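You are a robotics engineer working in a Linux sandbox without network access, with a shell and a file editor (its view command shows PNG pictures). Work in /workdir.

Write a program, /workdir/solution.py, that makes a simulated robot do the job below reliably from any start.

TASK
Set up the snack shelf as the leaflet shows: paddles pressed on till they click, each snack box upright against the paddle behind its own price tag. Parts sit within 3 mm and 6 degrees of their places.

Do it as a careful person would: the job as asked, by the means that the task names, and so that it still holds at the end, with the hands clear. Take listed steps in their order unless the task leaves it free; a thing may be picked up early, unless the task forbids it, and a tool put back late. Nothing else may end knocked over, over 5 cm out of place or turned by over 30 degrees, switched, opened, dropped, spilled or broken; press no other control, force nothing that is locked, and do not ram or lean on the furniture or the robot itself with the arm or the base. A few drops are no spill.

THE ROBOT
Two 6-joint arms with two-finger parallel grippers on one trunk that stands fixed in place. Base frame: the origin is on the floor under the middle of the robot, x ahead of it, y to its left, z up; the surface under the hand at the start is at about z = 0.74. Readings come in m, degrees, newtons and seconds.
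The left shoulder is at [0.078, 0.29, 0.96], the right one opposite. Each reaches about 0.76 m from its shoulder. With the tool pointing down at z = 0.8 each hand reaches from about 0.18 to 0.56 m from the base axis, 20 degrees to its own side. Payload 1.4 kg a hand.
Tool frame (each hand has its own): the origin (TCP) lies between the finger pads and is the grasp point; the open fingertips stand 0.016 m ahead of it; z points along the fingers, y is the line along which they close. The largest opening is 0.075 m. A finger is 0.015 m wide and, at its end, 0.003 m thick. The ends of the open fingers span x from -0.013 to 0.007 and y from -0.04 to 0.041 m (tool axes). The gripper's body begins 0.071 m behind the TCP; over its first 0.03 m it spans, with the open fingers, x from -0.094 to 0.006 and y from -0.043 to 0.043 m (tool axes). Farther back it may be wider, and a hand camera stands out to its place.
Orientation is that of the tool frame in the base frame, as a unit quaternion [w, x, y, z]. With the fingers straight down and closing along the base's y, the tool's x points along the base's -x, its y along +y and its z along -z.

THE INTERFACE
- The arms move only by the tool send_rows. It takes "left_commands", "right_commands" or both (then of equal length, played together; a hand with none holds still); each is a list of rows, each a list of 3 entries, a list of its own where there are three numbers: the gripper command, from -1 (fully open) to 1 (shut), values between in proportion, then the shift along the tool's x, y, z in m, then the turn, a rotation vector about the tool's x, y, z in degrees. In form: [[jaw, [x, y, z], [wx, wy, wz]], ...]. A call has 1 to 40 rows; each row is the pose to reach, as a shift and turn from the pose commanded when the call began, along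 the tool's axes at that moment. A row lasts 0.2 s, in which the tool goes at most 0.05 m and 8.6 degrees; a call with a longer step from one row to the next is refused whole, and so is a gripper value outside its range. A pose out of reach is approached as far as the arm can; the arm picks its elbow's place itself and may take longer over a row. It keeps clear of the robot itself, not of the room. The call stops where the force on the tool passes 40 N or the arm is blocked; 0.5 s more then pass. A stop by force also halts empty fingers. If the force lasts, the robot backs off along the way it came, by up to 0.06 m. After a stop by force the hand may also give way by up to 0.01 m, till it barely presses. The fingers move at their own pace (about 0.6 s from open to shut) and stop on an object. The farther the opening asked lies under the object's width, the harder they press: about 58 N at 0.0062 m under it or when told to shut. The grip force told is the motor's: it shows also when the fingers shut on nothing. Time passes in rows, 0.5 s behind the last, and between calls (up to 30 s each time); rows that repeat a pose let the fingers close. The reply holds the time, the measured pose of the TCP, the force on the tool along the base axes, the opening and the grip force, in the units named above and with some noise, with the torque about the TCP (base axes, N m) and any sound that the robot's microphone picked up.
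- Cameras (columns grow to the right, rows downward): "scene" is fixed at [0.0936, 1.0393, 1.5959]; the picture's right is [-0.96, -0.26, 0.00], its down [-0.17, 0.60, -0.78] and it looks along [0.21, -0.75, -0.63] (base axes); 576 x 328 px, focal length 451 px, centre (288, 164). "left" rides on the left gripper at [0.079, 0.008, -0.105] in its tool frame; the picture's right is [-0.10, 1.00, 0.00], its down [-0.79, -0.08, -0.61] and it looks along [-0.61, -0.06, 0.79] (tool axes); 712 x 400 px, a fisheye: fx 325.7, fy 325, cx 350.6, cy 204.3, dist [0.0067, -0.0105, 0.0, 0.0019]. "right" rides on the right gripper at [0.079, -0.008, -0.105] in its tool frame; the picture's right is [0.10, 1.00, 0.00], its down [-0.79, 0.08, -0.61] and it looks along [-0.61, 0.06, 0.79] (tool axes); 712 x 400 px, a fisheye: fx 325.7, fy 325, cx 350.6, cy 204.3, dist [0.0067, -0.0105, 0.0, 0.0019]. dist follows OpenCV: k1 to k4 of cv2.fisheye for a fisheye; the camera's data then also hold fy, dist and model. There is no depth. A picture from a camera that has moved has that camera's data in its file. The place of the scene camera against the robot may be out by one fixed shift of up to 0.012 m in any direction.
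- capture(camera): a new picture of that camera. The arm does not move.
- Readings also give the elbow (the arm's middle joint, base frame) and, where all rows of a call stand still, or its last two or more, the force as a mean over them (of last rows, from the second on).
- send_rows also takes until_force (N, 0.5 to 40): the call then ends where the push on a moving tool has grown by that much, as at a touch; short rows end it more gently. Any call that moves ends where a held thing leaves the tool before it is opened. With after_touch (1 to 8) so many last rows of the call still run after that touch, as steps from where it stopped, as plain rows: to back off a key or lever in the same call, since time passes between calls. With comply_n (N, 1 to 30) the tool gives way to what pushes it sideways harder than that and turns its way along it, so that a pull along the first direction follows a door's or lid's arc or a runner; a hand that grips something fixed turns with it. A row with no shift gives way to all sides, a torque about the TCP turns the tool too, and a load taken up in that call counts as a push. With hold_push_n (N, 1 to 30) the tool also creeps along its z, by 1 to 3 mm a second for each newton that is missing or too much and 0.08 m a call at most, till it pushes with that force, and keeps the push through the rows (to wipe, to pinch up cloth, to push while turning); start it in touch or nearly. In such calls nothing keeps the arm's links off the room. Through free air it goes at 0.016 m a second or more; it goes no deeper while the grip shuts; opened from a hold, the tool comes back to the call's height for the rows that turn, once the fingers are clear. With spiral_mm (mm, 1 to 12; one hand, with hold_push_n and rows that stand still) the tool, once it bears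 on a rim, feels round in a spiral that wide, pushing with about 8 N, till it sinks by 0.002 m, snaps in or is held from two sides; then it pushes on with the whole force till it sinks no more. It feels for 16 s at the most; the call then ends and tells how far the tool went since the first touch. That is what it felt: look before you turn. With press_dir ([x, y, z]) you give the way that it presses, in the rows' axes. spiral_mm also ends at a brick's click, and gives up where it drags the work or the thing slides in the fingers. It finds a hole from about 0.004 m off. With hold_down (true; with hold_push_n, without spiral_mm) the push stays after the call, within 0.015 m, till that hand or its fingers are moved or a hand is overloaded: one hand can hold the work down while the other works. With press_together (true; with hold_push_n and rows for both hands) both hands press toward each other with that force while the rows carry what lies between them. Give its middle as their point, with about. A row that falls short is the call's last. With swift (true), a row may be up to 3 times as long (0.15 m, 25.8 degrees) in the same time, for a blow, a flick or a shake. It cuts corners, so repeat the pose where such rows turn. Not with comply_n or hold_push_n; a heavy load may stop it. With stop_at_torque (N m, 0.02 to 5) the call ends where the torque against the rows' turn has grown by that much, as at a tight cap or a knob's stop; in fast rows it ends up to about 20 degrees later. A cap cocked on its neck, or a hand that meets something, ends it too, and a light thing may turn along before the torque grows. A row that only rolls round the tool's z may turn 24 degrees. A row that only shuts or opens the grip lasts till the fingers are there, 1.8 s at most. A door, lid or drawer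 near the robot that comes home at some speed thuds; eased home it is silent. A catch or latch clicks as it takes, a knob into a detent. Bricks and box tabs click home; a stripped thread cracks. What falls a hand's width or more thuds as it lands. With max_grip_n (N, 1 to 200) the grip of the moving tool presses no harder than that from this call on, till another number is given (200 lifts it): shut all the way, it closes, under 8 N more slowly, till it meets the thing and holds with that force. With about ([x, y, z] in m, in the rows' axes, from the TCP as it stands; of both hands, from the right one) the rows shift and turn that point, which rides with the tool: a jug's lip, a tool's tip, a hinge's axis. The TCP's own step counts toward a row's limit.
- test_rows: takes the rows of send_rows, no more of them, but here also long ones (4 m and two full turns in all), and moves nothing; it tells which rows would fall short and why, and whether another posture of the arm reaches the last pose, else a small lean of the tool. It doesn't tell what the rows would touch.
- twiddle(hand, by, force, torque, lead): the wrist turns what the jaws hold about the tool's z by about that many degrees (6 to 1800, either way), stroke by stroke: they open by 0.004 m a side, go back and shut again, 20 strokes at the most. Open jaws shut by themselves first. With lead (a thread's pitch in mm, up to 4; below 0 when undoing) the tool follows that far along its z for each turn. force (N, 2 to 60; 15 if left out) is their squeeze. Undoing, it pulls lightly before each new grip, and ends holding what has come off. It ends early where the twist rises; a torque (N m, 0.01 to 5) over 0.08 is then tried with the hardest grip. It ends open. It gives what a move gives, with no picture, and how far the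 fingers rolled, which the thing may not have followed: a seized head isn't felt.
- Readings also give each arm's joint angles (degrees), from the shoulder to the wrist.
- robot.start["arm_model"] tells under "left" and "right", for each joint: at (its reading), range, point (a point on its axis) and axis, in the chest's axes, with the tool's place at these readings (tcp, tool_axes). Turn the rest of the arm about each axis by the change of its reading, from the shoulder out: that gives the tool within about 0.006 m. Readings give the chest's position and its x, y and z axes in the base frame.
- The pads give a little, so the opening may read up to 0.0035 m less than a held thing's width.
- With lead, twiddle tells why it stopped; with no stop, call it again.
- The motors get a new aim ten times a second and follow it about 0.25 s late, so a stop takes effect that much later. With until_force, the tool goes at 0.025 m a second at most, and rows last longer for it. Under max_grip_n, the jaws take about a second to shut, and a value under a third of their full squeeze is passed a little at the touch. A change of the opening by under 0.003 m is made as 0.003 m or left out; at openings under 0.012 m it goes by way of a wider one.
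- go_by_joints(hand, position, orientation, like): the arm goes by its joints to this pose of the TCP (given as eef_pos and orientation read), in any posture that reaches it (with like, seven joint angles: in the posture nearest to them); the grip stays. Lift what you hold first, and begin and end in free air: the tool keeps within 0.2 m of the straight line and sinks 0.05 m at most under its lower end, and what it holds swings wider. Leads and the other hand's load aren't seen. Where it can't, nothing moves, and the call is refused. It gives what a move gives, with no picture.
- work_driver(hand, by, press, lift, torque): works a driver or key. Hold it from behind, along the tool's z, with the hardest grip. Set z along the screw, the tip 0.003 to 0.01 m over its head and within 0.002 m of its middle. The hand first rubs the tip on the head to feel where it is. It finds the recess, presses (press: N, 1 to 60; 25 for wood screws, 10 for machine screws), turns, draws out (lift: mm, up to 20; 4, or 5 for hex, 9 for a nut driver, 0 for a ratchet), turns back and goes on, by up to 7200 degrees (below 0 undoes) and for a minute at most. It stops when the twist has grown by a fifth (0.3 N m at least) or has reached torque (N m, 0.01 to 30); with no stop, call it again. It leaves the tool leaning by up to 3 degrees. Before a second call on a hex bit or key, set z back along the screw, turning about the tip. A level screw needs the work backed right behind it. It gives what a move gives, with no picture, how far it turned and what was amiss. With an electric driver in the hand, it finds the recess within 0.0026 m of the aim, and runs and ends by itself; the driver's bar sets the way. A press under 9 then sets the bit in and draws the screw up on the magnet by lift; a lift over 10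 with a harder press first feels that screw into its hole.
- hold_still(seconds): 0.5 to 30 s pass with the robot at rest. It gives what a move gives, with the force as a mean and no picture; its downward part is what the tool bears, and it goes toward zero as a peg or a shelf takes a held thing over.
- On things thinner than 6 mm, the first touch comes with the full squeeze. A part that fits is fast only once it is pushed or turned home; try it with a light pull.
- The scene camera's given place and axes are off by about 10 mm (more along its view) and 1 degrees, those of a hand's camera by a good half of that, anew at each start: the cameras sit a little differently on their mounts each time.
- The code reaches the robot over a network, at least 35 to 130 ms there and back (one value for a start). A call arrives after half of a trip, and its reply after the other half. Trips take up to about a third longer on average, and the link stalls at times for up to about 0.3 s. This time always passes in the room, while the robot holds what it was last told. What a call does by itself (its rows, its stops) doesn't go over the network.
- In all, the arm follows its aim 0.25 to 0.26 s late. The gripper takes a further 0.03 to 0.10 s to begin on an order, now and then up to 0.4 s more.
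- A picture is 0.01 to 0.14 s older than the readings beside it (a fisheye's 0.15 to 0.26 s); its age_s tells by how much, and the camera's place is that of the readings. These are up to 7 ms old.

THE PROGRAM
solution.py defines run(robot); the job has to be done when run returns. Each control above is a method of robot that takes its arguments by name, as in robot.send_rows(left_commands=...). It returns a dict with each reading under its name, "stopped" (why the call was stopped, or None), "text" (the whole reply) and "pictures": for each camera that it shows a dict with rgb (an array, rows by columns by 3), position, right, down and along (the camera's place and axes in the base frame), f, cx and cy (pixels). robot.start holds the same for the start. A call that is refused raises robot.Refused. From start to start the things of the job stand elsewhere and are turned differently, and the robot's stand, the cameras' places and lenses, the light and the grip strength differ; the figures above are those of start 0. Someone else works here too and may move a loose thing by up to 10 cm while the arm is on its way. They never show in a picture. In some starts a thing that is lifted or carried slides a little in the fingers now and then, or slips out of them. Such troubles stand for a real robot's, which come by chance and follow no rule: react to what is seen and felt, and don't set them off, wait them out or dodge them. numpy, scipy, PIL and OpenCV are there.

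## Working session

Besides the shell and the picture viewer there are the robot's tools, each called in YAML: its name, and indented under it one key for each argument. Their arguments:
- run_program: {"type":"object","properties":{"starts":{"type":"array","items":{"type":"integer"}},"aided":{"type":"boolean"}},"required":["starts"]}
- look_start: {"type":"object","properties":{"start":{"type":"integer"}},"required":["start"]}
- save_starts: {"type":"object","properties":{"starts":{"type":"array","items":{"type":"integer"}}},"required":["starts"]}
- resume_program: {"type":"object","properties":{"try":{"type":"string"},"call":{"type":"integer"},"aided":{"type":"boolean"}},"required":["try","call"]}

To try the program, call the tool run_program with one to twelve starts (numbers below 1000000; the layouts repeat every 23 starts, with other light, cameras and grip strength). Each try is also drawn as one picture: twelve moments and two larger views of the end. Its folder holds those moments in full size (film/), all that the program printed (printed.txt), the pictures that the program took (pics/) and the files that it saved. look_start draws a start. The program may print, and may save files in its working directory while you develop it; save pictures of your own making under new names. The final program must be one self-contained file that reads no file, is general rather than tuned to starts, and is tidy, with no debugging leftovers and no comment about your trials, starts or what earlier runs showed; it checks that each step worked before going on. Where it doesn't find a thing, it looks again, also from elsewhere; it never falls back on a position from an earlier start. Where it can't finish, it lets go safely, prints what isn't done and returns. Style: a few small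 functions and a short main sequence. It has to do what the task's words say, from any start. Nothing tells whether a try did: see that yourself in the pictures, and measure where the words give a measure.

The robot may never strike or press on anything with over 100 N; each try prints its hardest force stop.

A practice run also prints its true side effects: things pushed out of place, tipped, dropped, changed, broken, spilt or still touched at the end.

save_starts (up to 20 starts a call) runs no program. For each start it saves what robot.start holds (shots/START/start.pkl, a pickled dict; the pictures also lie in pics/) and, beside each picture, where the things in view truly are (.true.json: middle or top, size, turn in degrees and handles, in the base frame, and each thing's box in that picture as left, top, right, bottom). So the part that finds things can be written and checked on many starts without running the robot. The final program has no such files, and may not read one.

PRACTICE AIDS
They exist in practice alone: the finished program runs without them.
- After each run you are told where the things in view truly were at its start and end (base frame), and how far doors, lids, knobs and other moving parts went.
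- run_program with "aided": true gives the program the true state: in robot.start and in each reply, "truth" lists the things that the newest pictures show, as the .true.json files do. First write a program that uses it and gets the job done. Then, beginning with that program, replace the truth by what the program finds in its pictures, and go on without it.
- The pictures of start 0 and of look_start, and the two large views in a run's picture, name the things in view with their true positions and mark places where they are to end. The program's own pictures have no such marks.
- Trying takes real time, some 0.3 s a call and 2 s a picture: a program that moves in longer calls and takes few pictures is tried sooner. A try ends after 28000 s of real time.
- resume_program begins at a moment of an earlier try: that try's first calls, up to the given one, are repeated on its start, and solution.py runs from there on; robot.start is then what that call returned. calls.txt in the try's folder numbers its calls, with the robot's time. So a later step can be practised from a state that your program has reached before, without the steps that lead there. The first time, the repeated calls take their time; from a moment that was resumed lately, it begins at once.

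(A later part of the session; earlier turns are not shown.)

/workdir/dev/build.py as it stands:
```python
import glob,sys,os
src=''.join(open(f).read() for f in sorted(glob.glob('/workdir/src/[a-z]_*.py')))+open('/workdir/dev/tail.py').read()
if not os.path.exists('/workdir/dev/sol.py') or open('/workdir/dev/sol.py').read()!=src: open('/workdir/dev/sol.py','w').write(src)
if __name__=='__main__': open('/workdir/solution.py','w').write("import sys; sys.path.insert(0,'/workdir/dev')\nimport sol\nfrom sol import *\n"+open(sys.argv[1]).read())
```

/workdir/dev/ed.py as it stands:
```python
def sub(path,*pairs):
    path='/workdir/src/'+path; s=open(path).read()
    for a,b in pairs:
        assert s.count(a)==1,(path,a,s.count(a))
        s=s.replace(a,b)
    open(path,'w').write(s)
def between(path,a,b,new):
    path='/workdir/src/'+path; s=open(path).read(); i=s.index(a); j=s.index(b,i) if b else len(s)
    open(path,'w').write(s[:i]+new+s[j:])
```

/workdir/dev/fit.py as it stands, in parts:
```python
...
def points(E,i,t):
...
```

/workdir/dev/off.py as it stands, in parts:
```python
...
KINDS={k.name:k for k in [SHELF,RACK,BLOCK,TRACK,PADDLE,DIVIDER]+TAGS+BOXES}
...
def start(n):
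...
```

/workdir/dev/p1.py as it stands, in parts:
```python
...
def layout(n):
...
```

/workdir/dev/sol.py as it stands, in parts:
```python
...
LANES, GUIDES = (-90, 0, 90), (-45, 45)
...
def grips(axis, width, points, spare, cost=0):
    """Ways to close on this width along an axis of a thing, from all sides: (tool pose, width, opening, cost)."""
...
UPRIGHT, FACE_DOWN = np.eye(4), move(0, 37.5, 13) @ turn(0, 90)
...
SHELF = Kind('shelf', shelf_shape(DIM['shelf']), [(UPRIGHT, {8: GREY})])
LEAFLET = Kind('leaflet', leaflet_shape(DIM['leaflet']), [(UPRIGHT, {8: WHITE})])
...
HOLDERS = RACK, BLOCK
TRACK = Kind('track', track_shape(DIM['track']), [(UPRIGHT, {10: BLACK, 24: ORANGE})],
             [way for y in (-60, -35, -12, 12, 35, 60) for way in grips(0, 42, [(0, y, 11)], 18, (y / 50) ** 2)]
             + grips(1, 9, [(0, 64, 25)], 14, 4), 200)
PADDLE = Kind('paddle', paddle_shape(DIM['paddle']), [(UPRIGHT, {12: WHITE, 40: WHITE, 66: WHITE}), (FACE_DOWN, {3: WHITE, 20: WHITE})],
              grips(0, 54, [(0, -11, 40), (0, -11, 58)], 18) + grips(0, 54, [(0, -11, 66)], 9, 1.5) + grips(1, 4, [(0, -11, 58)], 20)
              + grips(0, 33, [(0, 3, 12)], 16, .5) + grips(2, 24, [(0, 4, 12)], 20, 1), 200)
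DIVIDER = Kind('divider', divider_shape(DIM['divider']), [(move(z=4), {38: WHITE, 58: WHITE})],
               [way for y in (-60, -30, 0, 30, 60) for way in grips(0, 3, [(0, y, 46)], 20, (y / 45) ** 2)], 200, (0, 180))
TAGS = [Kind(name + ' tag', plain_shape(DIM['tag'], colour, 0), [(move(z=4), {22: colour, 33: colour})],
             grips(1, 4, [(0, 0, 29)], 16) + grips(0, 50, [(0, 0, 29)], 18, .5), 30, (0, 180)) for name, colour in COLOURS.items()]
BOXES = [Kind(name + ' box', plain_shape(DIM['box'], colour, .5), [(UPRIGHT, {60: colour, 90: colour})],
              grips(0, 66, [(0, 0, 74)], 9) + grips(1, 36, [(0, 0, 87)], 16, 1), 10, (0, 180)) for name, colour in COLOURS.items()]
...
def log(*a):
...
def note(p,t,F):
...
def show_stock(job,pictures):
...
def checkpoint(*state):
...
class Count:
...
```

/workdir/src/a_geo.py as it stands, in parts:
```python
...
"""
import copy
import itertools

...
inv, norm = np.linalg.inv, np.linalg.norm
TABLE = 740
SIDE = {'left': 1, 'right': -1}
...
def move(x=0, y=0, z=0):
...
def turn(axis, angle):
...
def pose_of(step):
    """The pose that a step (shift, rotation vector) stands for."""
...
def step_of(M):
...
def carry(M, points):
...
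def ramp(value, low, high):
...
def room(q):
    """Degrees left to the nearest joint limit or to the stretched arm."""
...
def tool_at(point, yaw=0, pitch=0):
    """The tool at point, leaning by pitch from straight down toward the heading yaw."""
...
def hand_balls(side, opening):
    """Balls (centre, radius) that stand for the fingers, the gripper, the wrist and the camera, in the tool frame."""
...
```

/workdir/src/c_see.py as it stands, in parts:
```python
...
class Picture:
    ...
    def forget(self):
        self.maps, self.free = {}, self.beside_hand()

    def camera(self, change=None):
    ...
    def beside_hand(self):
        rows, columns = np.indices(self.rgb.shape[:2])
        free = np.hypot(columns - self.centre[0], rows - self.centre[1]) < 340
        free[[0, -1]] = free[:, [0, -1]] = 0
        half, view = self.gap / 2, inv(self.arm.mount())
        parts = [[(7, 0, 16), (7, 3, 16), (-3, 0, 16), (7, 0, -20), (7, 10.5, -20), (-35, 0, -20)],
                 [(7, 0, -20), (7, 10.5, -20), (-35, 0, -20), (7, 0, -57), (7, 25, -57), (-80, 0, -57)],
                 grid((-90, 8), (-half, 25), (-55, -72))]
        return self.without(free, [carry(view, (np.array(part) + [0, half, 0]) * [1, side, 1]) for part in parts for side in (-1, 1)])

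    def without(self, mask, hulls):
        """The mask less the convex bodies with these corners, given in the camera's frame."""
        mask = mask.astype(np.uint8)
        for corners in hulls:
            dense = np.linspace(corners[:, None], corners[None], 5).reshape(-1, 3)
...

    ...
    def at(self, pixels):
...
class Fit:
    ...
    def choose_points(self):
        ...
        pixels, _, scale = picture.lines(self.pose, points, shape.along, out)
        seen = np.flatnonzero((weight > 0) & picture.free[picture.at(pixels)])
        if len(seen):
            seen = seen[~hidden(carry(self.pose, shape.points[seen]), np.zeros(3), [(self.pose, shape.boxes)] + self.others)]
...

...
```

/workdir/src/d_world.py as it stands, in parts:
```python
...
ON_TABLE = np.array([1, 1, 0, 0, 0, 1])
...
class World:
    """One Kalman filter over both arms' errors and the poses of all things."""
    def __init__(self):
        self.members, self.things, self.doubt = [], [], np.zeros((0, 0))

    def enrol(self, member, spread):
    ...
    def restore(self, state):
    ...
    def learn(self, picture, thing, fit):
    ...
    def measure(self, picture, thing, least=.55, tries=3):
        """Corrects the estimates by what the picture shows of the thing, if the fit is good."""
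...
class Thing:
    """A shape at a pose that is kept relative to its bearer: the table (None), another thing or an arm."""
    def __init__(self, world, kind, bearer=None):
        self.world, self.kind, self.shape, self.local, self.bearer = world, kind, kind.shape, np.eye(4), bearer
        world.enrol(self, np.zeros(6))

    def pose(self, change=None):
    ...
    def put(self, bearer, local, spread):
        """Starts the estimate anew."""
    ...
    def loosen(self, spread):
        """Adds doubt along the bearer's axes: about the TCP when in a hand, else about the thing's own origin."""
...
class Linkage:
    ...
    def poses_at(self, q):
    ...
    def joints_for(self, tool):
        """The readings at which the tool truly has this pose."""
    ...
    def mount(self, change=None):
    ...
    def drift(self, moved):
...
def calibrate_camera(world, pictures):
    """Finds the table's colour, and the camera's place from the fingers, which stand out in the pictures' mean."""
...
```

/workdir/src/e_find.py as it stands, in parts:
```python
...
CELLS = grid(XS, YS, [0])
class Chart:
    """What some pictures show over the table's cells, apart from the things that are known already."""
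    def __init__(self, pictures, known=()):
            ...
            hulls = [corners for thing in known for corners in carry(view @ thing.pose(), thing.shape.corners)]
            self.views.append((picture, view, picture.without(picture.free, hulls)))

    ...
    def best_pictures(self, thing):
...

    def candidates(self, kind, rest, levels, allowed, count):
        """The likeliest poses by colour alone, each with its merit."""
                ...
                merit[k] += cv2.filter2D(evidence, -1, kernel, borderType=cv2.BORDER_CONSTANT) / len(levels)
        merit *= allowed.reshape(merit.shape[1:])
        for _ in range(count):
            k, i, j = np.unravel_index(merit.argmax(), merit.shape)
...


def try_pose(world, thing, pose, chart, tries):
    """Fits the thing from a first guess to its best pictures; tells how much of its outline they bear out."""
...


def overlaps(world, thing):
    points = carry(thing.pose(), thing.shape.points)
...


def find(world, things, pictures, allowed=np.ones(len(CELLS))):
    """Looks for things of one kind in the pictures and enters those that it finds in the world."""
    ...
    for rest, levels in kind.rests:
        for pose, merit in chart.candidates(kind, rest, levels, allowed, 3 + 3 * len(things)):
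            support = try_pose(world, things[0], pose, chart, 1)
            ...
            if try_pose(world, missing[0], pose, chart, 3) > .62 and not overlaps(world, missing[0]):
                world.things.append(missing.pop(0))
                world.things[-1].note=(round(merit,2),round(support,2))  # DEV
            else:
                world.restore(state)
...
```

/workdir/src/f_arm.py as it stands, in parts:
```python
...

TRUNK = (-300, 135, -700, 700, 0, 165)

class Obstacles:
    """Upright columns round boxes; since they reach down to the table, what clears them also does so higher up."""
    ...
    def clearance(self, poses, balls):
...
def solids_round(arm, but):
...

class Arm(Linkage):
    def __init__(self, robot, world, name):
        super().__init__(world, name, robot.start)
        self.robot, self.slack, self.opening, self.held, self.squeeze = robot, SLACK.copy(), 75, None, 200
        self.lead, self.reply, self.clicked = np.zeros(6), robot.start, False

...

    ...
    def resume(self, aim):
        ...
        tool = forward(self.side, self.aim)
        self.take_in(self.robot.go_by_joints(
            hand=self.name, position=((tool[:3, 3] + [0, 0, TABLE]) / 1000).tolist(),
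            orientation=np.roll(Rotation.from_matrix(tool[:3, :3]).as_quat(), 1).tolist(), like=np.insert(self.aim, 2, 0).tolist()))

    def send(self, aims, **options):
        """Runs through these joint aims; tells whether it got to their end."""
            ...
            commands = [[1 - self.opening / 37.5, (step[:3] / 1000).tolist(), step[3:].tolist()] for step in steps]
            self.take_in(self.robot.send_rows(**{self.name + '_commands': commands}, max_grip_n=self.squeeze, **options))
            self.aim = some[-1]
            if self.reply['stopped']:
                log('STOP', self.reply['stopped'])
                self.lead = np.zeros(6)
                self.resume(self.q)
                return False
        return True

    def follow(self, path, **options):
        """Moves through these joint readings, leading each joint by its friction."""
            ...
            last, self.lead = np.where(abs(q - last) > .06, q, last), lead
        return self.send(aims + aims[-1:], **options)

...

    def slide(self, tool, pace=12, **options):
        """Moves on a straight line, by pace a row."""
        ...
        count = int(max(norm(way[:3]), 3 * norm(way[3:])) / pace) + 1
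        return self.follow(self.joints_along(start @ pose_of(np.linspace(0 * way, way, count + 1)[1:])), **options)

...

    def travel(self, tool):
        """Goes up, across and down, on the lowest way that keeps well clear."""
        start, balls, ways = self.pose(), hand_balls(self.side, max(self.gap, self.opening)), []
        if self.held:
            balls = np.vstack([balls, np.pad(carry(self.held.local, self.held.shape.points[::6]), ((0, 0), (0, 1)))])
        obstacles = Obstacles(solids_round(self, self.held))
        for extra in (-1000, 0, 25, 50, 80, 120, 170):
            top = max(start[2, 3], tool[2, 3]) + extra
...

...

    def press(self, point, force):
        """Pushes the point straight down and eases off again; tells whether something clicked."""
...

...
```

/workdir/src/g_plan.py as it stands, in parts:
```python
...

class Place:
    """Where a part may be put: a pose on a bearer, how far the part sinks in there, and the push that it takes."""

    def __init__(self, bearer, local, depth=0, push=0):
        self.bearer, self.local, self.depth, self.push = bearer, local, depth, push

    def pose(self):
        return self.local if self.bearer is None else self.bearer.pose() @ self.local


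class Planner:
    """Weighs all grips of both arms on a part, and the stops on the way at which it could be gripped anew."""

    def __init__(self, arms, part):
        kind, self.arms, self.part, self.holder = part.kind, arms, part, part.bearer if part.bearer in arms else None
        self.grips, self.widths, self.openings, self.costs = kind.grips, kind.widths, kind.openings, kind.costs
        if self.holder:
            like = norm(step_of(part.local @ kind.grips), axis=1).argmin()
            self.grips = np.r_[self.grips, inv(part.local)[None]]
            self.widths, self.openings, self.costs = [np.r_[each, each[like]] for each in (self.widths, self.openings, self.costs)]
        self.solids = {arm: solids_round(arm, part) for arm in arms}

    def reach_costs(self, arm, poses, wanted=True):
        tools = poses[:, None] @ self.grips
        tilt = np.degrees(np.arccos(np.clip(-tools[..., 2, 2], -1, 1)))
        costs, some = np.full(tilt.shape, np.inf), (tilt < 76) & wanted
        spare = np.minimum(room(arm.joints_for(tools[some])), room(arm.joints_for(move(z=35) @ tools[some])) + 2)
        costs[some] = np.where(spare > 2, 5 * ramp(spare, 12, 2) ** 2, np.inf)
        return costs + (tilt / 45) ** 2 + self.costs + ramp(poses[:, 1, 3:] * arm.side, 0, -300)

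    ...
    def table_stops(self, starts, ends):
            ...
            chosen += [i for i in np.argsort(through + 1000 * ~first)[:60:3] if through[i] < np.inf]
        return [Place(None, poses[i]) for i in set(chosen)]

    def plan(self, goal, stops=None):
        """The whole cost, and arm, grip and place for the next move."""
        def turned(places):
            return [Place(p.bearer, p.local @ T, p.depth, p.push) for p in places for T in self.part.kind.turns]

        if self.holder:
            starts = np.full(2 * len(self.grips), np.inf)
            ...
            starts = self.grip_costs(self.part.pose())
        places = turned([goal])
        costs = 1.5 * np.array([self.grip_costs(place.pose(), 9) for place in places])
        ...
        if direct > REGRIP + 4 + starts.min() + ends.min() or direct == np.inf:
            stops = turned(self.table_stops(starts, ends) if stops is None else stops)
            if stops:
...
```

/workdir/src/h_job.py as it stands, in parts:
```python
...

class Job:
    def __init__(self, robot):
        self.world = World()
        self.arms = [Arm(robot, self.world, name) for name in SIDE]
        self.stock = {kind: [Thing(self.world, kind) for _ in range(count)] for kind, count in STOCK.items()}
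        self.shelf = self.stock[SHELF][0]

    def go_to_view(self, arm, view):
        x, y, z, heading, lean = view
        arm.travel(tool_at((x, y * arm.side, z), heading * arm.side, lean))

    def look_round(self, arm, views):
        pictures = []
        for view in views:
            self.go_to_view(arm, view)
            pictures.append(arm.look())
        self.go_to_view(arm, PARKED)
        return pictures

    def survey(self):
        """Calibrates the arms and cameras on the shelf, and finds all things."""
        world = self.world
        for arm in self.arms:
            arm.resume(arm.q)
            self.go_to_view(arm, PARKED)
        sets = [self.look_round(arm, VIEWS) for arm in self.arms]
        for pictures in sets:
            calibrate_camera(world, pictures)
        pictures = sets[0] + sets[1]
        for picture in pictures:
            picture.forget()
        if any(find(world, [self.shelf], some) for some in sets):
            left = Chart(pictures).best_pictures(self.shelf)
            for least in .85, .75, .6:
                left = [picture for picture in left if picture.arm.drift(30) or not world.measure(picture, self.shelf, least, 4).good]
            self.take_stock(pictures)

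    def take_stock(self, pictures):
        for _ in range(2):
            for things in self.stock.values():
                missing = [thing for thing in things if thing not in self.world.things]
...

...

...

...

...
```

```bash
cd /workdir/dev; cat > e1.py <<'E'
from ed import *
sub('c_see.py',("""        self.maps, self.free = {}, self.beside_hand()
""","""        rows, columns = np.indices(self.rgb.shape[:2])
        self.frame = np.hypot(columns - self.centre[0], rows - self.centre[1]) < 337
        self.frame[:4] = self.frame[-4:] = False
        self.maps, self.free = {}, self.frame & self.beside_hand()
"""),("""        rows, columns = np.indices(self.rgb.shape[:2])
        free = np.hypot(columns - self.centre[0], rows - self.centre[1]) < 340
        free[[0, -1]] = free[:, [0, -1]] = 0
""",""),("""        return self.without(free, [carry(view, (np.array(part) + [0, half, 0]) * [1, side, 1]) for part in parts for side in (-1, 1)])
""","""        return self.outside([carry(view, (np.array(part) + [0, half, 0]) * [1, side, 1]) for part in parts for side in (-1, 1)])
"""),("""    def without(self, mask, hulls):
        \"\"\"The mask less the convex bodies with these corners, given in the camera's frame.\"\"\"
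        mask = mask.astype(np.uint8)
""","""    def outside(self, hulls):
        \"\"\"The pixels beside the convex bodies with these corners, given in the camera's frame.\"\"\"
        mask = np.ones(self.rgb.shape[:2], np.uint8)
"""),("""        seen = np.flatnonzero((weight > 0) & picture.free[picture.at(pixels)])
""","""        before_hand = (carry(picture.arm.mount() @ self.pose, points)[:, 0] > 10) & picture.frame[picture.at(pixels)]
        seen = np.flatnonzero((weight > 0) & (picture.free[picture.at(pixels)] | before_hand))
"""))
sub('d_world.py',("""        self.members, self.things, self.doubt = [], [], np.zeros((0, 0))
""","""        self.members, self.doubt = [], np.zeros((0, 0))

    @property
    def things(self):
        return [member for member in self.members if isinstance(member, Thing) and member.located()]
"""),("""        world.enrol(self, np.zeros(6))
""","""        self.known, self.latched = False, False
        world.enrol(self, np.zeros(6))

    def located(self):
        return self.known and (not isinstance(self.bearer, Thing) or self.bearer.located())
"""))
sub('e_find.py',("picture.without(picture.free, hulls)","picture.free & picture.outside(hulls)"),
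("levels, allowed, count","levels, count"),("        merit *= allowed.reshape(merit.shape[1:])\n",""))
between('e_find.py','def try_pose','def overlaps','''def confirm(world, thing, chart, tries, benefit=0.):
    """Fits the thing to its best pictures; tells how much of its outline they bear out."""
    matched, amount = 15 * benefit, 15
    for picture in chart.best_pictures(thing)[:4]:
        picture.arm.drift(30)
        fit = world.measure(picture, thing, .75 if thing.kind is SHELF else .55, tries)
        matched, amount = matched + fit.support * fit.amount, amount + fit.amount
    return matched / amount


def try_pose(world, thing, pose, chart, tries):
    spread = 12 if thing.kind is SHELF else 6
    thing.put(None, pose, ON_TABLE * [spread, spread, 0, 0, 0, 7] + .1)
    return confirm(world, thing, chart, tries)


''')
sub('e_find.py',("things, pictures, allowed=np.ones(len(CELLS)))","things, pictures)"),("rest, levels, allowed, 3","rest, levels, 3"),
("""                world.things.append(missing.pop(0))
                world.things[-1].note=(round(merit,2),round(support,2))  # DEV
""","""                missing[0].note=(round(merit,2),round(support,2))  # DEV
                missing.pop(0).known = True
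"""))
sub('f_arm.py',("TRUNK = (-300, 135, -700, 700, 0, 165)","TRUNK = (-300, 162, -700, 700, 0, 188)"),
("""class Arm(Linkage):
""","""class Missing(Exception):
    \"\"\"A thing is not where it was thought to be.\"\"\"


class Arm(Linkage):
"""),
("""        self.take_in(self.robot.go_by_joints(
            hand=self.name, position=((tool[:3, 3] + [0, 0, TABLE]) / 1000).tolist(),
            orientation=np.roll(Rotation.from_matrix(tool[:3, :3]).as_quat(), 1).tolist(), like=np.insert(self.aim, 2, 0).tolist()))
""","""        with contextlib.suppress(self.robot.Refused):
            self.take_in(self.robot.go_by_joints(
                hand=self.name, position=((tool[:3, 3] + [0, 0, TABLE]) / 1000).tolist(),
                orientation=np.roll(Rotation.from_matrix(tool[:3, :3]).as_quat(), 1).tolist(), like=np.insert(self.aim, 2, 0).tolist()))
"""),
("""            if self.reply['stopped']:
                log('STOP', self.reply['stopped'])
                self.lead = np.zeros(6)
                self.resume(self.q)
                return False
        return True

    def follow(self, path, **options):""","""            if self.reply['stopped'] or 'out of reach' in self.reply['text']:
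                self.lead = np.zeros(6)
                self.resume(self.q)
                self.check_grip()
                return False
        return True

    def check_grip(self):
        if self.held and self.gap < self.grasp - 1:
            self.grasp = 0
            self.set_fingers(0, self.squeeze)
            self.grasp = self.gap
            if self.gap < 1:
                part, self.held = self.held, None
                raise Missing(part)

    def follow(self, path, push=0):"""),
("return self.send(aims + aims[-1:], **options)","return self.send(np.array(aims + aims[-1:]) + push)"),
("def send(self, aims, **options):","def send(self, aims):"),(", max_grip_n=self.squeeze, **options))",", max_grip_n=self.squeeze))"),
("def slide(self, tool, pace=12, **options):","def slide(self, tool, pace=12):"),("[1:])), **options)","[1:])))"),
("self.lead, self.reply, self.clicked = np.zeros(6), robot.start, False","self.lead, self.reply, self.clicked, self.grasp = np.zeros(6), robot.start, False, 0"),
("""    def press(self, point""","""    def feel_round(self, tool, point):
        \"\"\"Bears down lightly on the point and feels round the pose in a spiral.\"\"\"
        angle = np.radians(np.arange(0, 721, 45))
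        radius = np.minimum(angle / 1.7, 6) * (angle < angle[-1])
        path = move(radius * np.cos(angle), radius * np.sin(angle)) @ tool
        self.follow(self.joints_along(path), self.lead_for(point, [0, 0, -1.5]))

    def press(self, point"""))
sub('a_geo.py',("import copy\n","import contextlib\nimport copy\n"))
between('g_plan.py','class Place','class Planner','''class Place:
    """Where a part may be put: a pose on a bearer, how far the part sinks in there, and the ways to enter it.

    An entry is the shift at which the part is offered, the height to which it sinks so, and the shift from there on.
    """

    def __init__(self, kind, bearer, local, depth=0, entries=((UPRIGHT, 0, UPRIGHT),)):
        self.kind, self.bearer, self.local, self.depth, self.entries, self.turn = kind, bearer, local, depth, entries, UPRIGHT

    def pose(self, shift=UPRIGHT):
        return (UPRIGHT if self.bearer is None else self.bearer.pose()) @ self.local @ shift @ self.turn

    def turned(self):
        """The same place for each way round that the part may be."""
        places = [copy.copy(self) for _ in self.kind.turns]
        for place, way in zip(places, self.kind.turns):
            place.turn = way
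        return places

    def holds(self, part):
        """Whether the part sits here as it should."""
        middle = move(*part.shape.points.mean(0))
        off = step_of(inv(self.pose() @ middle) @ part.pose() @ part.kind.turns @ middle)
        near = (norm(off[:, :3], axis=1) < (4 if self.depth else 2.2)) & (norm(off[:, 3:], axis=1) < 5)
        return part.known and part.bearer is self.bearer and near.any() and (part.latched or part.kind is not PADDLE)


''')
sub('g_plan.py',("return [Place(None, poses[i]) for i in set(chosen)]","return [Place(self.part.kind, None, poses[i]) for i in set(chosen)]"),
("""        def turned(places):
            return [Place(p.bearer, p.local @ T, p.depth, p.push) for p in places for T in self.part.kind.turns]

""",""),("places = turned([goal])","places = goal.turned()"),
("stops = turned(self.table_stops(starts, ends) if stops is None else stops)","stops = [way for stop in (self.table_stops(starts, ends) if stops is None else stops) for way in stop.turned()]"),
("def __init__(self, arms, part):","def __init__(self, arms, part, failures):"),
("""        self.solids = {arm: solids_round(arm, part) for arm in arms}
""","""        self.solids = {arm: solids_round(arm, part) for arm in arms}
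        self.blame = {arm: sum(5 * (norm(step_of(inv(grip) @ self.grips), axis=1) < 25) for *who, grip in failures if who == [arm, part])
                      for arm in arms}
"""),("+ self.costs + ramp(","+ self.costs + self.blame[arm] + ramp("))
between('h_job.py','class Job',None,'''class Job:
    def __init__(self, robot):
        self.world = World()
        self.arms = [Arm(robot, self.world, name) for name in SIDE]
        self.stock = {kind: [Thing(self.world, kind) for _ in range(count)] for kind, count in STOCK.items()}
        self.shelf, self.failures, self.random = self.stock[SHELF][0], [], np.random.default_rng(0)

    # -------------------------------------------- looking

    def park(self, but=None):
        for arm in self.arms:
            if arm is not but and norm(step_of(inv(view_pose(arm, PARKED)) @ arm.pose())) > 40:
                arm.travel(view_pose(arm, PARKED))

    def look_from(self, arm, views):
        self.park(arm)
        pictures = []
        for view in views:
            tool = arm.poses_at(arm.joints_along(view_pose(arm, view)))
            if Obstacles(solids_round(arm, arm.held)).clearance(tool[None], arm.balls())[0] > 5:
                arm.travel(tool)
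                pictures.append(arm.look())
        return pictures

    def survey(self):
        """Calibrates the arms and cameras on the shelf, and finds all things."""
        world, sets = self.world, []
        for arm in self.arms:
            arm.resume(arm.q)
        for arm in self.arms:
            sets.append(self.look_from(arm, VIEWS))
            calibrate_camera(world, sets[-1])
        pictures = sets[0] + sets[1]
        for picture in pictures:
            picture.forget()
        if any(find(world, [self.shelf], some) for some in sets):
            left = Chart(pictures).best_pictures(self.shelf)
            for least in .85, .75, .6:
                left = [picture for picture in left if picture.arm.drift(30) or not world.measure(picture, self.shelf, least, 4).good]
        if not self.take_stock(pictures):
            self.look_again()

    def take_stock(self, pictures):
        """Looks for what is missing; tells whether all is found."""
        for _ in range(2):
            for things in self.stock.values():
                missing = [thing for thing in things if not thing.known]
                if missing:
                    find(self.world, missing, pictures)
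        show_stock(self, pictures)
        return all(thing.known for things in self.stock.values() for thing in things if thing.kind not in HOLDERS)

    def look_again(self, near=None):
        """Looks from other places, first round the point near, and drops and finds anew what has moved."""
        log('LOOK AGAIN', near)
        for reach in [330] * (near is not None) + [np.inf]:
            views, pictures = VIEWS + self.random.uniform(-1, 1, (len(VIEWS), 5)) * [25, 50, 10, 20, 6] + [10, 0, -10, 0, 6], []
            for arm in self.arms:
                some = [view for view in views if near is None or norm([view[0] + 60 - near[0], view[1] * arm.side - near[1]]) < reach]
                pictures += self.look_from(arm, some) if some else []
            chart = Chart(pictures)
            for thing in self.world.things:
                if thing.bearer is None:
                    thing.loosen(ON_TABLE)
                    thing.known = confirm(self.world, thing, chart, 2, 1) > .45
            if self.take_stock(pictures):
                break

    def spot(self, picture, thing):
        """Measures a thing that may have shifted a little; tells whether the picture agrees with it."""
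        world, free = self.world, IN_HAND if thing.bearer in self.arms else ON_TABLE
        thing.loosen(free * (.05 if thing.bearer in world.things else .3))
        fit = world.fit(picture, thing)
        for enough, wider in (.85, 4), (.6, 10):
            if fit.support < enough:
                state = world.state()
                thing.loosen(free * wider + .5)
                wide = world.fit(picture, thing, 3)
                if wide.support > max(fit.support + .08, .55):
                    fit = wide
                else:
                    world.restore(state)
        if fit.support > .55:
            world.learn(picture, thing, fit)
        note(picture, thing, fit)
        return fit.support > .5 or fit.amount < 15

    def watch(self, arm, *targets):
        """Takes a picture and refines the estimates by it; the first target has to be in its place."""
        arm.check_grip()
        picture, tool = arm.look(), arm.pose()[:3, 3]
        others = [thing for thing in self.world.things if thing not in (*targets, arm.held) and thing.kind not in (LEAFLET, *HOLDERS)]
        for thing in sorted(others, key=lambda thing: norm(thing.pose()[:3, 3] - tool) - 150 * (thing is self.shelf))[:2]:
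            note(picture, thing, self.world.measure(picture, thing, .75, 1))  # KEEP
        found = [self.spot(picture, thing) for thing in dict.fromkeys([*targets, arm.held]) if thing]
        if targets and not found[0]:
            raise Missing(targets[0])

    # -------------------------------------------- handling

    def take(self, arm, part, grip):
        """Grips the part and lifts it; tells whether it is in the hand."""
        kind = part.kind

        def tool(height):
            return move(z=height) @ part.pose() @ kind.grips[grip]

        depth = carry(part.pose(), part.shape.corners)[..., 2].max() - tool(0)[2, 3] + 16
        self.park(arm)
        arm.opening, arm.squeeze = kind.openings[grip], 200
        arm.travel(tool(depth + 35))
        self.watch(arm, part)
        for _ in range(4):
            arm.settle(tool(depth + 5))
            self.watch(arm, part)
            off = step_of(inv(tool(depth + 5)) @ arm.pose())
            log('hover miss', off)
            if abs(off[1]) < 1.5 and norm(off) < 4:
                break
        arm.slide(tool(0), 8)
        off = step_of(inv(arm.pose()) @ tool(0))
        if norm(off) < 9:
            arm.set_fingers(0, kind.force)
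        log('grip', off, arm.gap, arm.reply[arm.name + '_gripper_force'])
        if not -4.5 < arm.gap - kind.widths[grip] < 2.5:
            arm.set_fingers(kind.openings[grip])
            arm.lift(depth + 35)
            return False
        arm.held, arm.grasp, arm.clicked = part, arm.gap, False
        part.put(arm, pose_of(off * [1, 0, 1, 0, 1, 0]) @ inv(kind.grips[grip]), IN_HAND * 1.5 + .3)
        arm.lift(25, 5)
        self.watch(arm)
        return True

    @staticmethod
    def miss(part, pose):
        """How far the part's lower corners are beside their places at this pose, and how high above them."""
        corners = carry(pose, part.shape.corners.reshape(-1, 3))
        low = corners[corners[:, 2] < corners[:, 2].min() + 1]
        off = carry(part.pose() @ inv(pose), low) - low
        return norm(off[:, :2], axis=1).max(), off[:, 2].max()

    def sink(self, arm, pose, end):
        """Lets the held part down to the height end over the pose, feeling round where it is held up."""
        part = arm.held
        while (height := self.miss(part, pose)[1]) > end + 3:
            aim = max(height - 10, end - 4)
            arm.slide(arm.bringing(pose, aim), 2)
            stuck = self.miss(part, pose)[1]
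            log('sink', aim, step_of(inv(pose) @ part.pose()), stuck)
            if stuck > max(aim + 2.5, end + 3):
                arm.feel_round(arm.bringing(pose, stuck - 1), part.pose()[:3, 3])
                log('felt', step_of(inv(pose) @ part.pose()), self.miss(part, pose)[1])
                if self.miss(part, pose)[1] > max(stuck - 2, end + 3):
                    return False
        return True

    def lower(self, arm, place):
        """Brings the held part down into its place; tells whether it got there."""
        part, targets = arm.held, [] if place.bearer is None else [self.shelf, place.bearer]
        offer, level, nudge = max(place.entries, key=lambda entry: room(arm.joints_for(arm.bringing(place.pose(entry[0])))))
        catch, leeway = 2 * (part.kind is PADDLE and place.depth > 0), 1.5 if targets else 6
        self.park(arm)
        arm.travel(arm.bringing(place.pose(offer), place.depth + 30))
        self.watch(arm, *targets)
        for attempt in range(6):
            for close in range(3):
                arm.settle(arm.bringing(place.pose(offer), place.depth + 6))
                if attempt + close == 0:
                    self.watch(arm, *targets)
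                log('above', step_of(inv(place.pose(offer)) @ part.pose()), np.array(self.miss(part, place.pose(offer))))
                if self.miss(part, place.pose(offer))[0] < leeway:
                    break
            if self.sink(arm, place.pose(offer), level + catch) and level:
                arm.slide(arm.bringing(place.pose(nudge), level), 3)
                log('nudged', step_of(inv(place.pose()) @ part.pose()))
                self.sink(arm, place.pose(nudge), 0)
            self.watch(arm, *targets)
            aside, height = self.miss(part, place.pose())
            log('  seen', step_of(inv(place.pose()) @ part.pose()), np.array([aside, height]))
            if height < 4 + catch and (place.depth or aside < leeway + .8):
                socket = place.pose(move(0, 3))[:3, 3]
                part.latched = catch and (arm.clicked or any(arm.press(socket, force) for force in (14, 19, 24, 29, 34)))
                if part.latched or not catch:
                    return True
            arm.lift(max(place.depth + 8 - height, 3), 5)
        return False

    def let_go(self, arm, place):
        part, arm.held = arm.held, None
        if place.depth:
            part.put(place.bearer, place.local @ place.turn, [.5, .5, .3, .4, .4, .5])
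        else:
            spot = move(*place.pose()[:3, 3])
            off = step_of(inv(spot) @ part.pose() @ inv(place.pose()) @ spot) * ON_TABLE
            part.put(place.bearer, place.local @ place.turn @ inv(place.pose()) @ spot @ pose_of(off) @ inv(spot) @ place.pose(), ON_TABLE * 1.5 + .1)
        arm.relax()
        arm.set_fingers(min(75, arm.gap + 12))
        arm.lift(carry(part.pose(), part.shape.corners)[..., 2].max() - arm.pose()[2, 3] + 35, 8)
        self.watch(arm, part)
        log('released', step_of(inv(place.pose()) @ part.pose()))

    # -------------------------------------------- the steps

    def filled(self, goal):
        return any(goal.holds(part) for part in self.stock[goal.kind])

    def plan(self, goal, goals):
        """The cheapest next move toward the goal: cost, arm, grip, place and part."""
        spare = [part for part in self.stock[goal.kind] if part.located() and not any(other.holds(part) for other in goals)]
        spare = [part for part in spare if part.bearer in self.arms] or spare
        slots = [other for other in goals if other is not goal
                 and all(norm((part.pose() - other.pose())[:3, 3]) > 10 for part in self.world.things)]
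        stops = slots if goal.kind in (DIVIDER, *TAGS) else None
        plans = [(*Planner(self.arms, part, self.failures).plan(goal, stops), part) for part in spare]
        return min(plans, key=lambda plan: plan[0], default=[np.inf])

    def advance(self, goal, goals):
        """Makes one move toward the goal."""
        cost, *plan = self.plan(goal, goals)
        if cost == np.inf:
            return self.look_again()
        arm, grip, place, part = plan
        log('PLAN', part.kind.name, round(cost, 1), arm.name, arm.held is None and part.kind.widths[grip], 'to', place.pose()[:3, 3])
        if not arm.held:
            if not self.take(arm, part, grip):
                self.failures.append((arm, part, part.kind.grips[grip]))
        elif self.lower(arm, place):
            self.let_go(arm, place)
        else:
            self.failures.append((arm, part, inv(part.local)))

    def fill(self, goals):
        """Does one step of the leaflet, the hardest place first; returns the places that are still empty."""
        goal = None
        for _ in range(9 * len(goals)):
            empty = [goal for goal in goals if not self.filled(goal)]
            if not empty:
                break
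            checkpoint(self)
            if goal not in empty:
                held = [arm.held.kind for arm in self.arms if arm.held]  # DEV
                empty = [goal for goal in empty if goal.kind in held] or empty  # DEV
                goal = max(empty, key=lambda goal: np.nan_to_num(self.plan(goal, goals)[0], posinf=0))
            try:
                self.advance(goal, goals)
            except Missing as missing:
                thing = missing.args[0]
                log('MISSING', thing.kind.name)
                near, thing.known = thing.pose()[:2, 3], False
                self.look_again(near)
        return [goal for goal in goals if not self.filled(goal)]

    def steps(self):
        """The places of each step of the leaflet."""
        corner_first = [(move(18 * side) @ turn(1, 12 * side) @ move(-25 * side), 11, move(5 * side)) for side in (-1, 1)]
        against_paddle = [(move(0, -8), 4, move(0, 3))]
        return [[Place(TRACK, self.shelf, move(x, 5, 12.5), 8) for x in LANES],
                [Place(PADDLE, track, move(0, 61, 13.5), 16) for track in self.stock[TRACK]],
                [Place(DIVIDER, self.shelf, move(x, 5, 12.5), 36.5) for x in GUIDES],
                [Place(kind, self.shelf, move(x, -87, 13), 17, corner_first) for kind, x in zip(TAGS, LANES)],
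                [Place(kind, self.shelf, move(x, 35, 26), 0, against_paddle) for kind, x in zip(BOXES, LANES)]]
''')
sub('h_job.py',("class Job:",'''def view_pose(arm, view):
    x, y, z, heading, lean = view
    return tool_at((x, y * arm.side, z), heading * arm.side, lean)


class Job:'''))
sub('f_arm.py',("""        start, balls, ways = self.pose(), hand_balls(self.side, max(self.gap, self.opening)), []
        if self.held:
            balls = np.vstack([balls, np.pad(carry(self.held.local, self.held.shape.points[::6]), ((0, 0), (0, 1)))])
        obstacles = Obstacles(solids_round(self, self.held))
""","""        start, balls, obstacles, ways = self.pose(), self.balls(), Obstacles(solids_round(self, self.held)), []
"""),("""    def travel(self, tool):""","""    def bringing(self, pose, height=0):
        \"\"\"The tool's pose at which the held part is at this height over the pose.\"\"\"
        return move(z=height) @ pose @ inv(self.held.local)

    def balls(self):
        load = carry(self.held.local, self.held.shape.points[::6]) if self.held else np.zeros((0, 3))
        return np.vstack([hand_balls(self.side, max(self.gap, self.opening)), np.pad(load, ((0, 0), (0, 1)))])

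    def travel(self, tool):"""))
E
python3 e1.py; cat > x6.py <<'E'
def run(robot):
    job=Job(Count(robot)); job.survey()
    for goals in job.steps():
        empty=job.fill(goals); log('STEP DONE',len(empty),time.process_time())
        if empty: break
    job.park()
E
cat > g1.py <<'E'
from off import *
import sys,p1
class R:
    def __init__(s,n): s.start=pickle.load(open(f'/workdir/shots/{n}/start.pkl','rb'))
for n in eval(sys.argv[1]):
    job=Job(R(n)); t0=time.time(); out=[]
    for k,c,M in p1.layout(n):
        k={'block':'tag block','tag':c+' tag','box':c+' box'}.get(k,k); t=[t for t in job.stock[KINDS[k]] if not t.known][0]; t.local=M; t.known=True
    for goals in job.steps():
        for _ in goals:
            empty=[g for g in goals if not job.filled(g)]
            goal=max(empty,key=lambda goal: np.nan_to_num(job.plan(goal,goals)[0],posinf=0)); o=''; c=job.plan(goal,goals)[0]
            for leg in range(4):
                cc,*pl=job.plan(goal,goals)
                if cc==np.inf: break
                a,j,pl,t=pl; tl=np.degrees(np.arccos(-(pl.pose()@t.kind.grips[j])[2,2])); o+=a.name[0].upper()+f'{t.kind.widths[j]}'+(f'/{tl:.0f}' if tl>45 else ''); t.bearer=pl.bearer; t.local=pl.local@pl.turn; t.latched=True
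                if job.filled(goal): break
            out.append(f'{o}:{c:.0f}')
    print(n,*out,f'{time.time()-t0:.0f}s',flush=True)
E
python3 build.py x6.py; (OMP_NUM_THREADS=1 timeout 500 python3 g1.py "range(0,23,2)" > /tmp/g1a.txt 2>&1 &  OMP_NUM_THREADS=1 timeout 500 python3 g1.py "range(1,23,2)" > /tmp/g1b.txt 2>&1; wait); cat /tmp/g1a.txt /tmp/g1b.txt
```

```text
0 L42:9 L42L42:12 L42L42:12 R54/45:4 R54:2 R24/53R33R54:31 R3:2 R3:1 R4:3 R4:3 R4:3 L66:2 R66:2 L66:2 28s
2 L42:10 L42:7 L42L42:11 R54/45:4 R54:2 R33R54:17 R3:2 R3:1 R4:4 R4:3 R4:3 R36:7 L66:3 L66:2 27s
4 R42:10 L42:10 R9R42:30 R54:2 R54:2 R54/60:5 R3:1 R3:1 R4:3 R4:3 R4:3 L36/68:10 L66:3 R66:2 15s
6 R42:8 L42/52:10 L42:5 R54/45:5 R54:9 R54/52:4 R3:2 R3:1 R4:4 R50:3 R50:3 L66:3 L66:2 R66:2 16s
8 R42/52:10 L42:10 L42R42:12 R54:2 R54:2 R33R54:16 R3:1 R3:1 R4:3 R4:3 R4:2 L66/45:5 L66:3 R66:2 29s
10 L42:4 L42L42:11 L42:12 R4/60:7 R4/45:4 R24/53R33L54:30 L3:2 R3:2 L4/52:9 R4:5 R4:3 R66:2 L66:2 L66:1 25s
12 L42/45:16 L42R42:11 R42/52:10 R4:2 R54:1 R24R33R54:30 R3:6 R3:1 R4:5 R4:3 R4:3 R36:8 L66:4 L66:3 29s
14 L42:6 L42:9 L42L42:11 R4L54:8 R54/45:4 R54:2 L3:2 R3:2 R50/45:9 R4:4 R4:3 R66:3 L66:2 L66:2 26s
16 L42:9 R42:8 L42:5 R54/52:5 R54/45:4 R54:3 R3:3 R3:2 R4:5 R4:3 R4:2 L66/45:4 R66:3 L66:2 8s
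18 L42:8 L42:5 L42:8 L54/52:5 R24R33L54:28 R33L33L54:32 L3/45:4 L3/52:5 L4:5 L4:3 R4:3 R66/45:4 L66:2 L66:2 35s
20 L42:7 L42:4 L42:6 R4/52:7 R54:3 R33R54:17 L3:2 R3:1 R4:7 R4:4 R4:3 L66:2 L66:2 R66:2 16s
22 L42:7 L42:4 R42:13 R54/52:5 R54:3 R24R33R54:28 R3:2 R3:1 R4:6 R4:3 R4:3 R66:2 L66:2 L66:2 18s
1 L42:10 L42:7 L42:5 R54/68:7 R54/45:4 R54:2 R3/45:4 R3:2 R4:7 R4:4 R4:3 R66:3 L66:3 L66:2 11s
3 L42:8 L42R42:14 L9/60R42:28 R54/45:4 R54:2 R54:2 R3:2 R3:1 R4:4 R4:3 R4:3 L66/45:4 L66:3 R66:2 20s
5 L42R42:13 L42:8 L9/52R42:28 R54:1 R54:1 R54R54:9 R3:1 R3:1 R4:4 R4:3 R4:3 L66/45:5 L66:3 R66:1 27s
7 L42L42:11 L42L42:11 L42L42:11 R54L54:8 R24R33L54:27 R24/53R33L54:31 L3/45:4 R3:2 R4:18 R4:4 R4:3 L66:3 R66:2 L66:2 65s
9 L42/52:22 R42:4 L42R42:11 R4:2 R33R33R54:27 R24R33R54:29 R3:1 R3:1 R4:5 R4:3 R4:3 R36:8 L66:4 L66:3 48s
11 L42R42:14 R42/52:10 L42/45R42:14 R4:6 R54R54:8 R54R54:9 R3:2 R3:2 R4:6 R4:3 R4:3 L36/60:10 L66/45:5 R66:1 43s
13 L42R42:11 L42:10 L9/60L42:28 R54:3 R54:3 R54:1 R3:1 R3:1 R4:3 R4:2 R4:2 L66/45:4 L66:2 R66:2 15s
15 R42:7 L42:6 L42:5 R54/60:6 R33R54/68:34 L33R54:17 R3:3 R3:2 R4:6 R4:3 R4:3 R66:3 L66:3 L66:2 30s
17 L42:9 R42:8 L42R42:12 R54/45:4 R54:3 R33R54:17 R3:2 R3:1 R4:4 R4:3 R4:3 L66/45:4 L66:3 R66:2 28s
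19 R42:5 L42L42:11 R9R42:28 R54:2 R54:1 R24R33R54:29 R3:1 R3:1 R4:3 R4:3 R4:2 L66:2 L66:2 R66:2 28s
21 L42:9 L42:5 L42:4 R54/45:4 R33R54:17 R24R33R54:30 R3:2 R3:1 R4:4 R4:3 R4:3 L66:2 R66:2 L66:2 31s
```

run_program:
  starts: [1,0]

```text
start 1: the program ran to its end; ended at 16448 s after 4618 calls; force stops 0; side effects: snack tag1 is still touched; picture: runs/021_start1/film.png
truly, at the start (base frame, m): spare snack shelf middle [0.52, 0.057, 0.775], turned -89.0 degrees; lane divider middle [0.485, -0.143, 0.775], turned -76.0 degrees; lane divider middle [0.495, -0.186, 0.775], turned -76.0 degrees; pusher track middle [0.312, 0.31, 0.755], turned 159.0 degrees; yellow price tag middle [0.401, -0.265, 0.761], turned -74.0 degrees; yellow oat bites box middle [0.447, 0.505, 0.787], turned -98.0 degrees; pusher track middle [0.54, 0.285, 0.755], turned -105.0 degrees; red price tag middle [0.332, -0.285, 0.761], turned -74.0 degrees; red raisins box middle [0.554, 0.52, 0.787], turned 153.0 degrees; pusher track middle [0.597, 0.404, 0.755], turned -104.0 degrees; green price tag middle [0.366, -0.275, 0.761], turned -74.0 degrees; green apple chips box middle [0.331, -0.382, 0.787], turned -155.0 degrees; pusher paddle middle [0.67, -0.322, 0.777], turned -59.0 degrees; pusher paddle middle [0.467, -0.309, 0.777], turned -102.0 degrees; pusher paddle middle [0.533, -0.304, 0.777], turned -85.0 degrees; tag block middle [0.366, -0.275, 0.747], turned -74.0 degrees
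truly, at the end (base frame, m): spare snack shelf middle [0.522, 0.056, 0.775], turned -90.0 degrees; lane divider middle [0.514, 0.109, 0.792], turned -88.0 degrees; lane divider middle [0.528, 0.011, 0.783], turned -89.0 degrees; pusher track middle [0.527, 0.147, 0.767], turned -90.0 degrees; yellow price tag middle [0.207, 0.446, 0.971], turned -179.0 degrees; yellow oat bites box middle [0.447, 0.505, 0.787], turned -98.0 degrees; pusher track middle [0.527, -0.033, 0.767], turned -90.0 degrees; red price tag middle [0.323, -0.274, 0.761], turned -77.0 degrees; red raisins box middle [0.554, 0.52, 0.787], turned 153.0 degrees; pusher track middle [0.527, 0.056, 0.767], turned -90.0 degrees; green price tag middle [0.357, -0.266, 0.761], turned -77.0 degrees; green apple chips box middle [0.331, -0.382, 0.787], turned -155.0 degrees; pusher paddle middle [0.588, 0.147, 0.804], turned -90.0 degrees; pusher paddle middle [0.588, 0.056, 0.804], turned -89.0 degrees; pusher paddle middle [0.588, -0.033, 0.804], turned -90.0 degrees; tag block middle [0.357, -0.266, 0.747], turned -77.0 degrees
truly, parts that move: deposit bin drawer slides from 0 (shut) to 260 (open) mm: 0 at the start, 0 to 0 on the way, 0 at the end

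start 0: the program ran to its end; ended at 1561 s after 1162 calls; force stops 7, the hardest at 43 N; side effects: none; picture: runs/021_start0/film.png
truly, at the start (base frame, m): spare snack shelf middle [0.463, 0.004, 0.775], turned -90.0 degrees; lane divider middle [0.496, -0.168, 0.775], turned -85.0 degrees; lane divider middle [0.5, -0.212, 0.775], turned -85.0 degrees; pusher track middle [0.387, 0.244, 0.755], turned 104.0 degrees; yellow price tag middle [0.313, -0.238, 0.761], turned -106.0 degrees; yellow oat bites box middle [0.336, 0.411, 0.787], turned -74.0 degrees; pusher track middle [0.246, 0.07, 0.755], turned 154.0 degrees; red price tag middle [0.244, -0.218, 0.761], turned -106.0 degrees; red raisins box middle [0.465, 0.372, 0.787], turned -108.0 degrees; pusher track middle [0.606, 0.259, 0.755], turned 48.0 degrees; green price tag middle [0.279, -0.228, 0.761], turned -106.0 degrees; green apple chips box middle [0.404, -0.392, 0.787], turned -63.0 degrees; pusher paddle middle [0.675, -0.221, 0.753], turned 33.0 degrees; pusher paddle middle [0.589, -0.316, 0.777], turned -72.0 degrees; pusher paddle middle [0.409, -0.291, 0.777], turned -98.0 degrees; tag block middle [0.279, -0.228, 0.747], turned -106.0 degrees
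truly, at the end (base frame, m): spare snack shelf middle [0.463, 0.004, 0.775], turned -90.0 degrees; lane divider middle [0.496, -0.168, 0.775], turned -85.0 degrees; lane divider middle [0.5, -0.212, 0.775], turned -85.0 degrees; pusher track middle [0.468, 0.004, 0.767], turned -90.0 degrees; yellow price tag middle [0.313, -0.238, 0.761], turned -106.0 degrees; yellow oat bites box middle [0.336, 0.411, 0.787], turned -75.0 degrees; pusher track middle [0.468, -0.086, 0.767], turned -90.0 degrees; red price tag middle [0.244, -0.218, 0.761], turned -106.0 degrees; red raisins box middle [0.465, 0.372, 0.787], turned -108.0 degrees; pusher track middle [0.467, 0.094, 0.767], turned -90.0 degrees; green price tag middle [0.279, -0.228, 0.761], turned -106.0 degrees; green apple chips box middle [0.404, -0.392, 0.787], turned -63.0 degrees; pusher paddle middle [0.77, -0.229, 0.753], turned 30.0 degrees; pusher paddle middle [0.528, 0.094, 0.804], turned -90.0 degrees; pusher paddle middle [0.529, 0.004, 0.804], turned -90.0 degrees; tag block middle [0.279, -0.228, 0.747], turned -106.0 degrees
```

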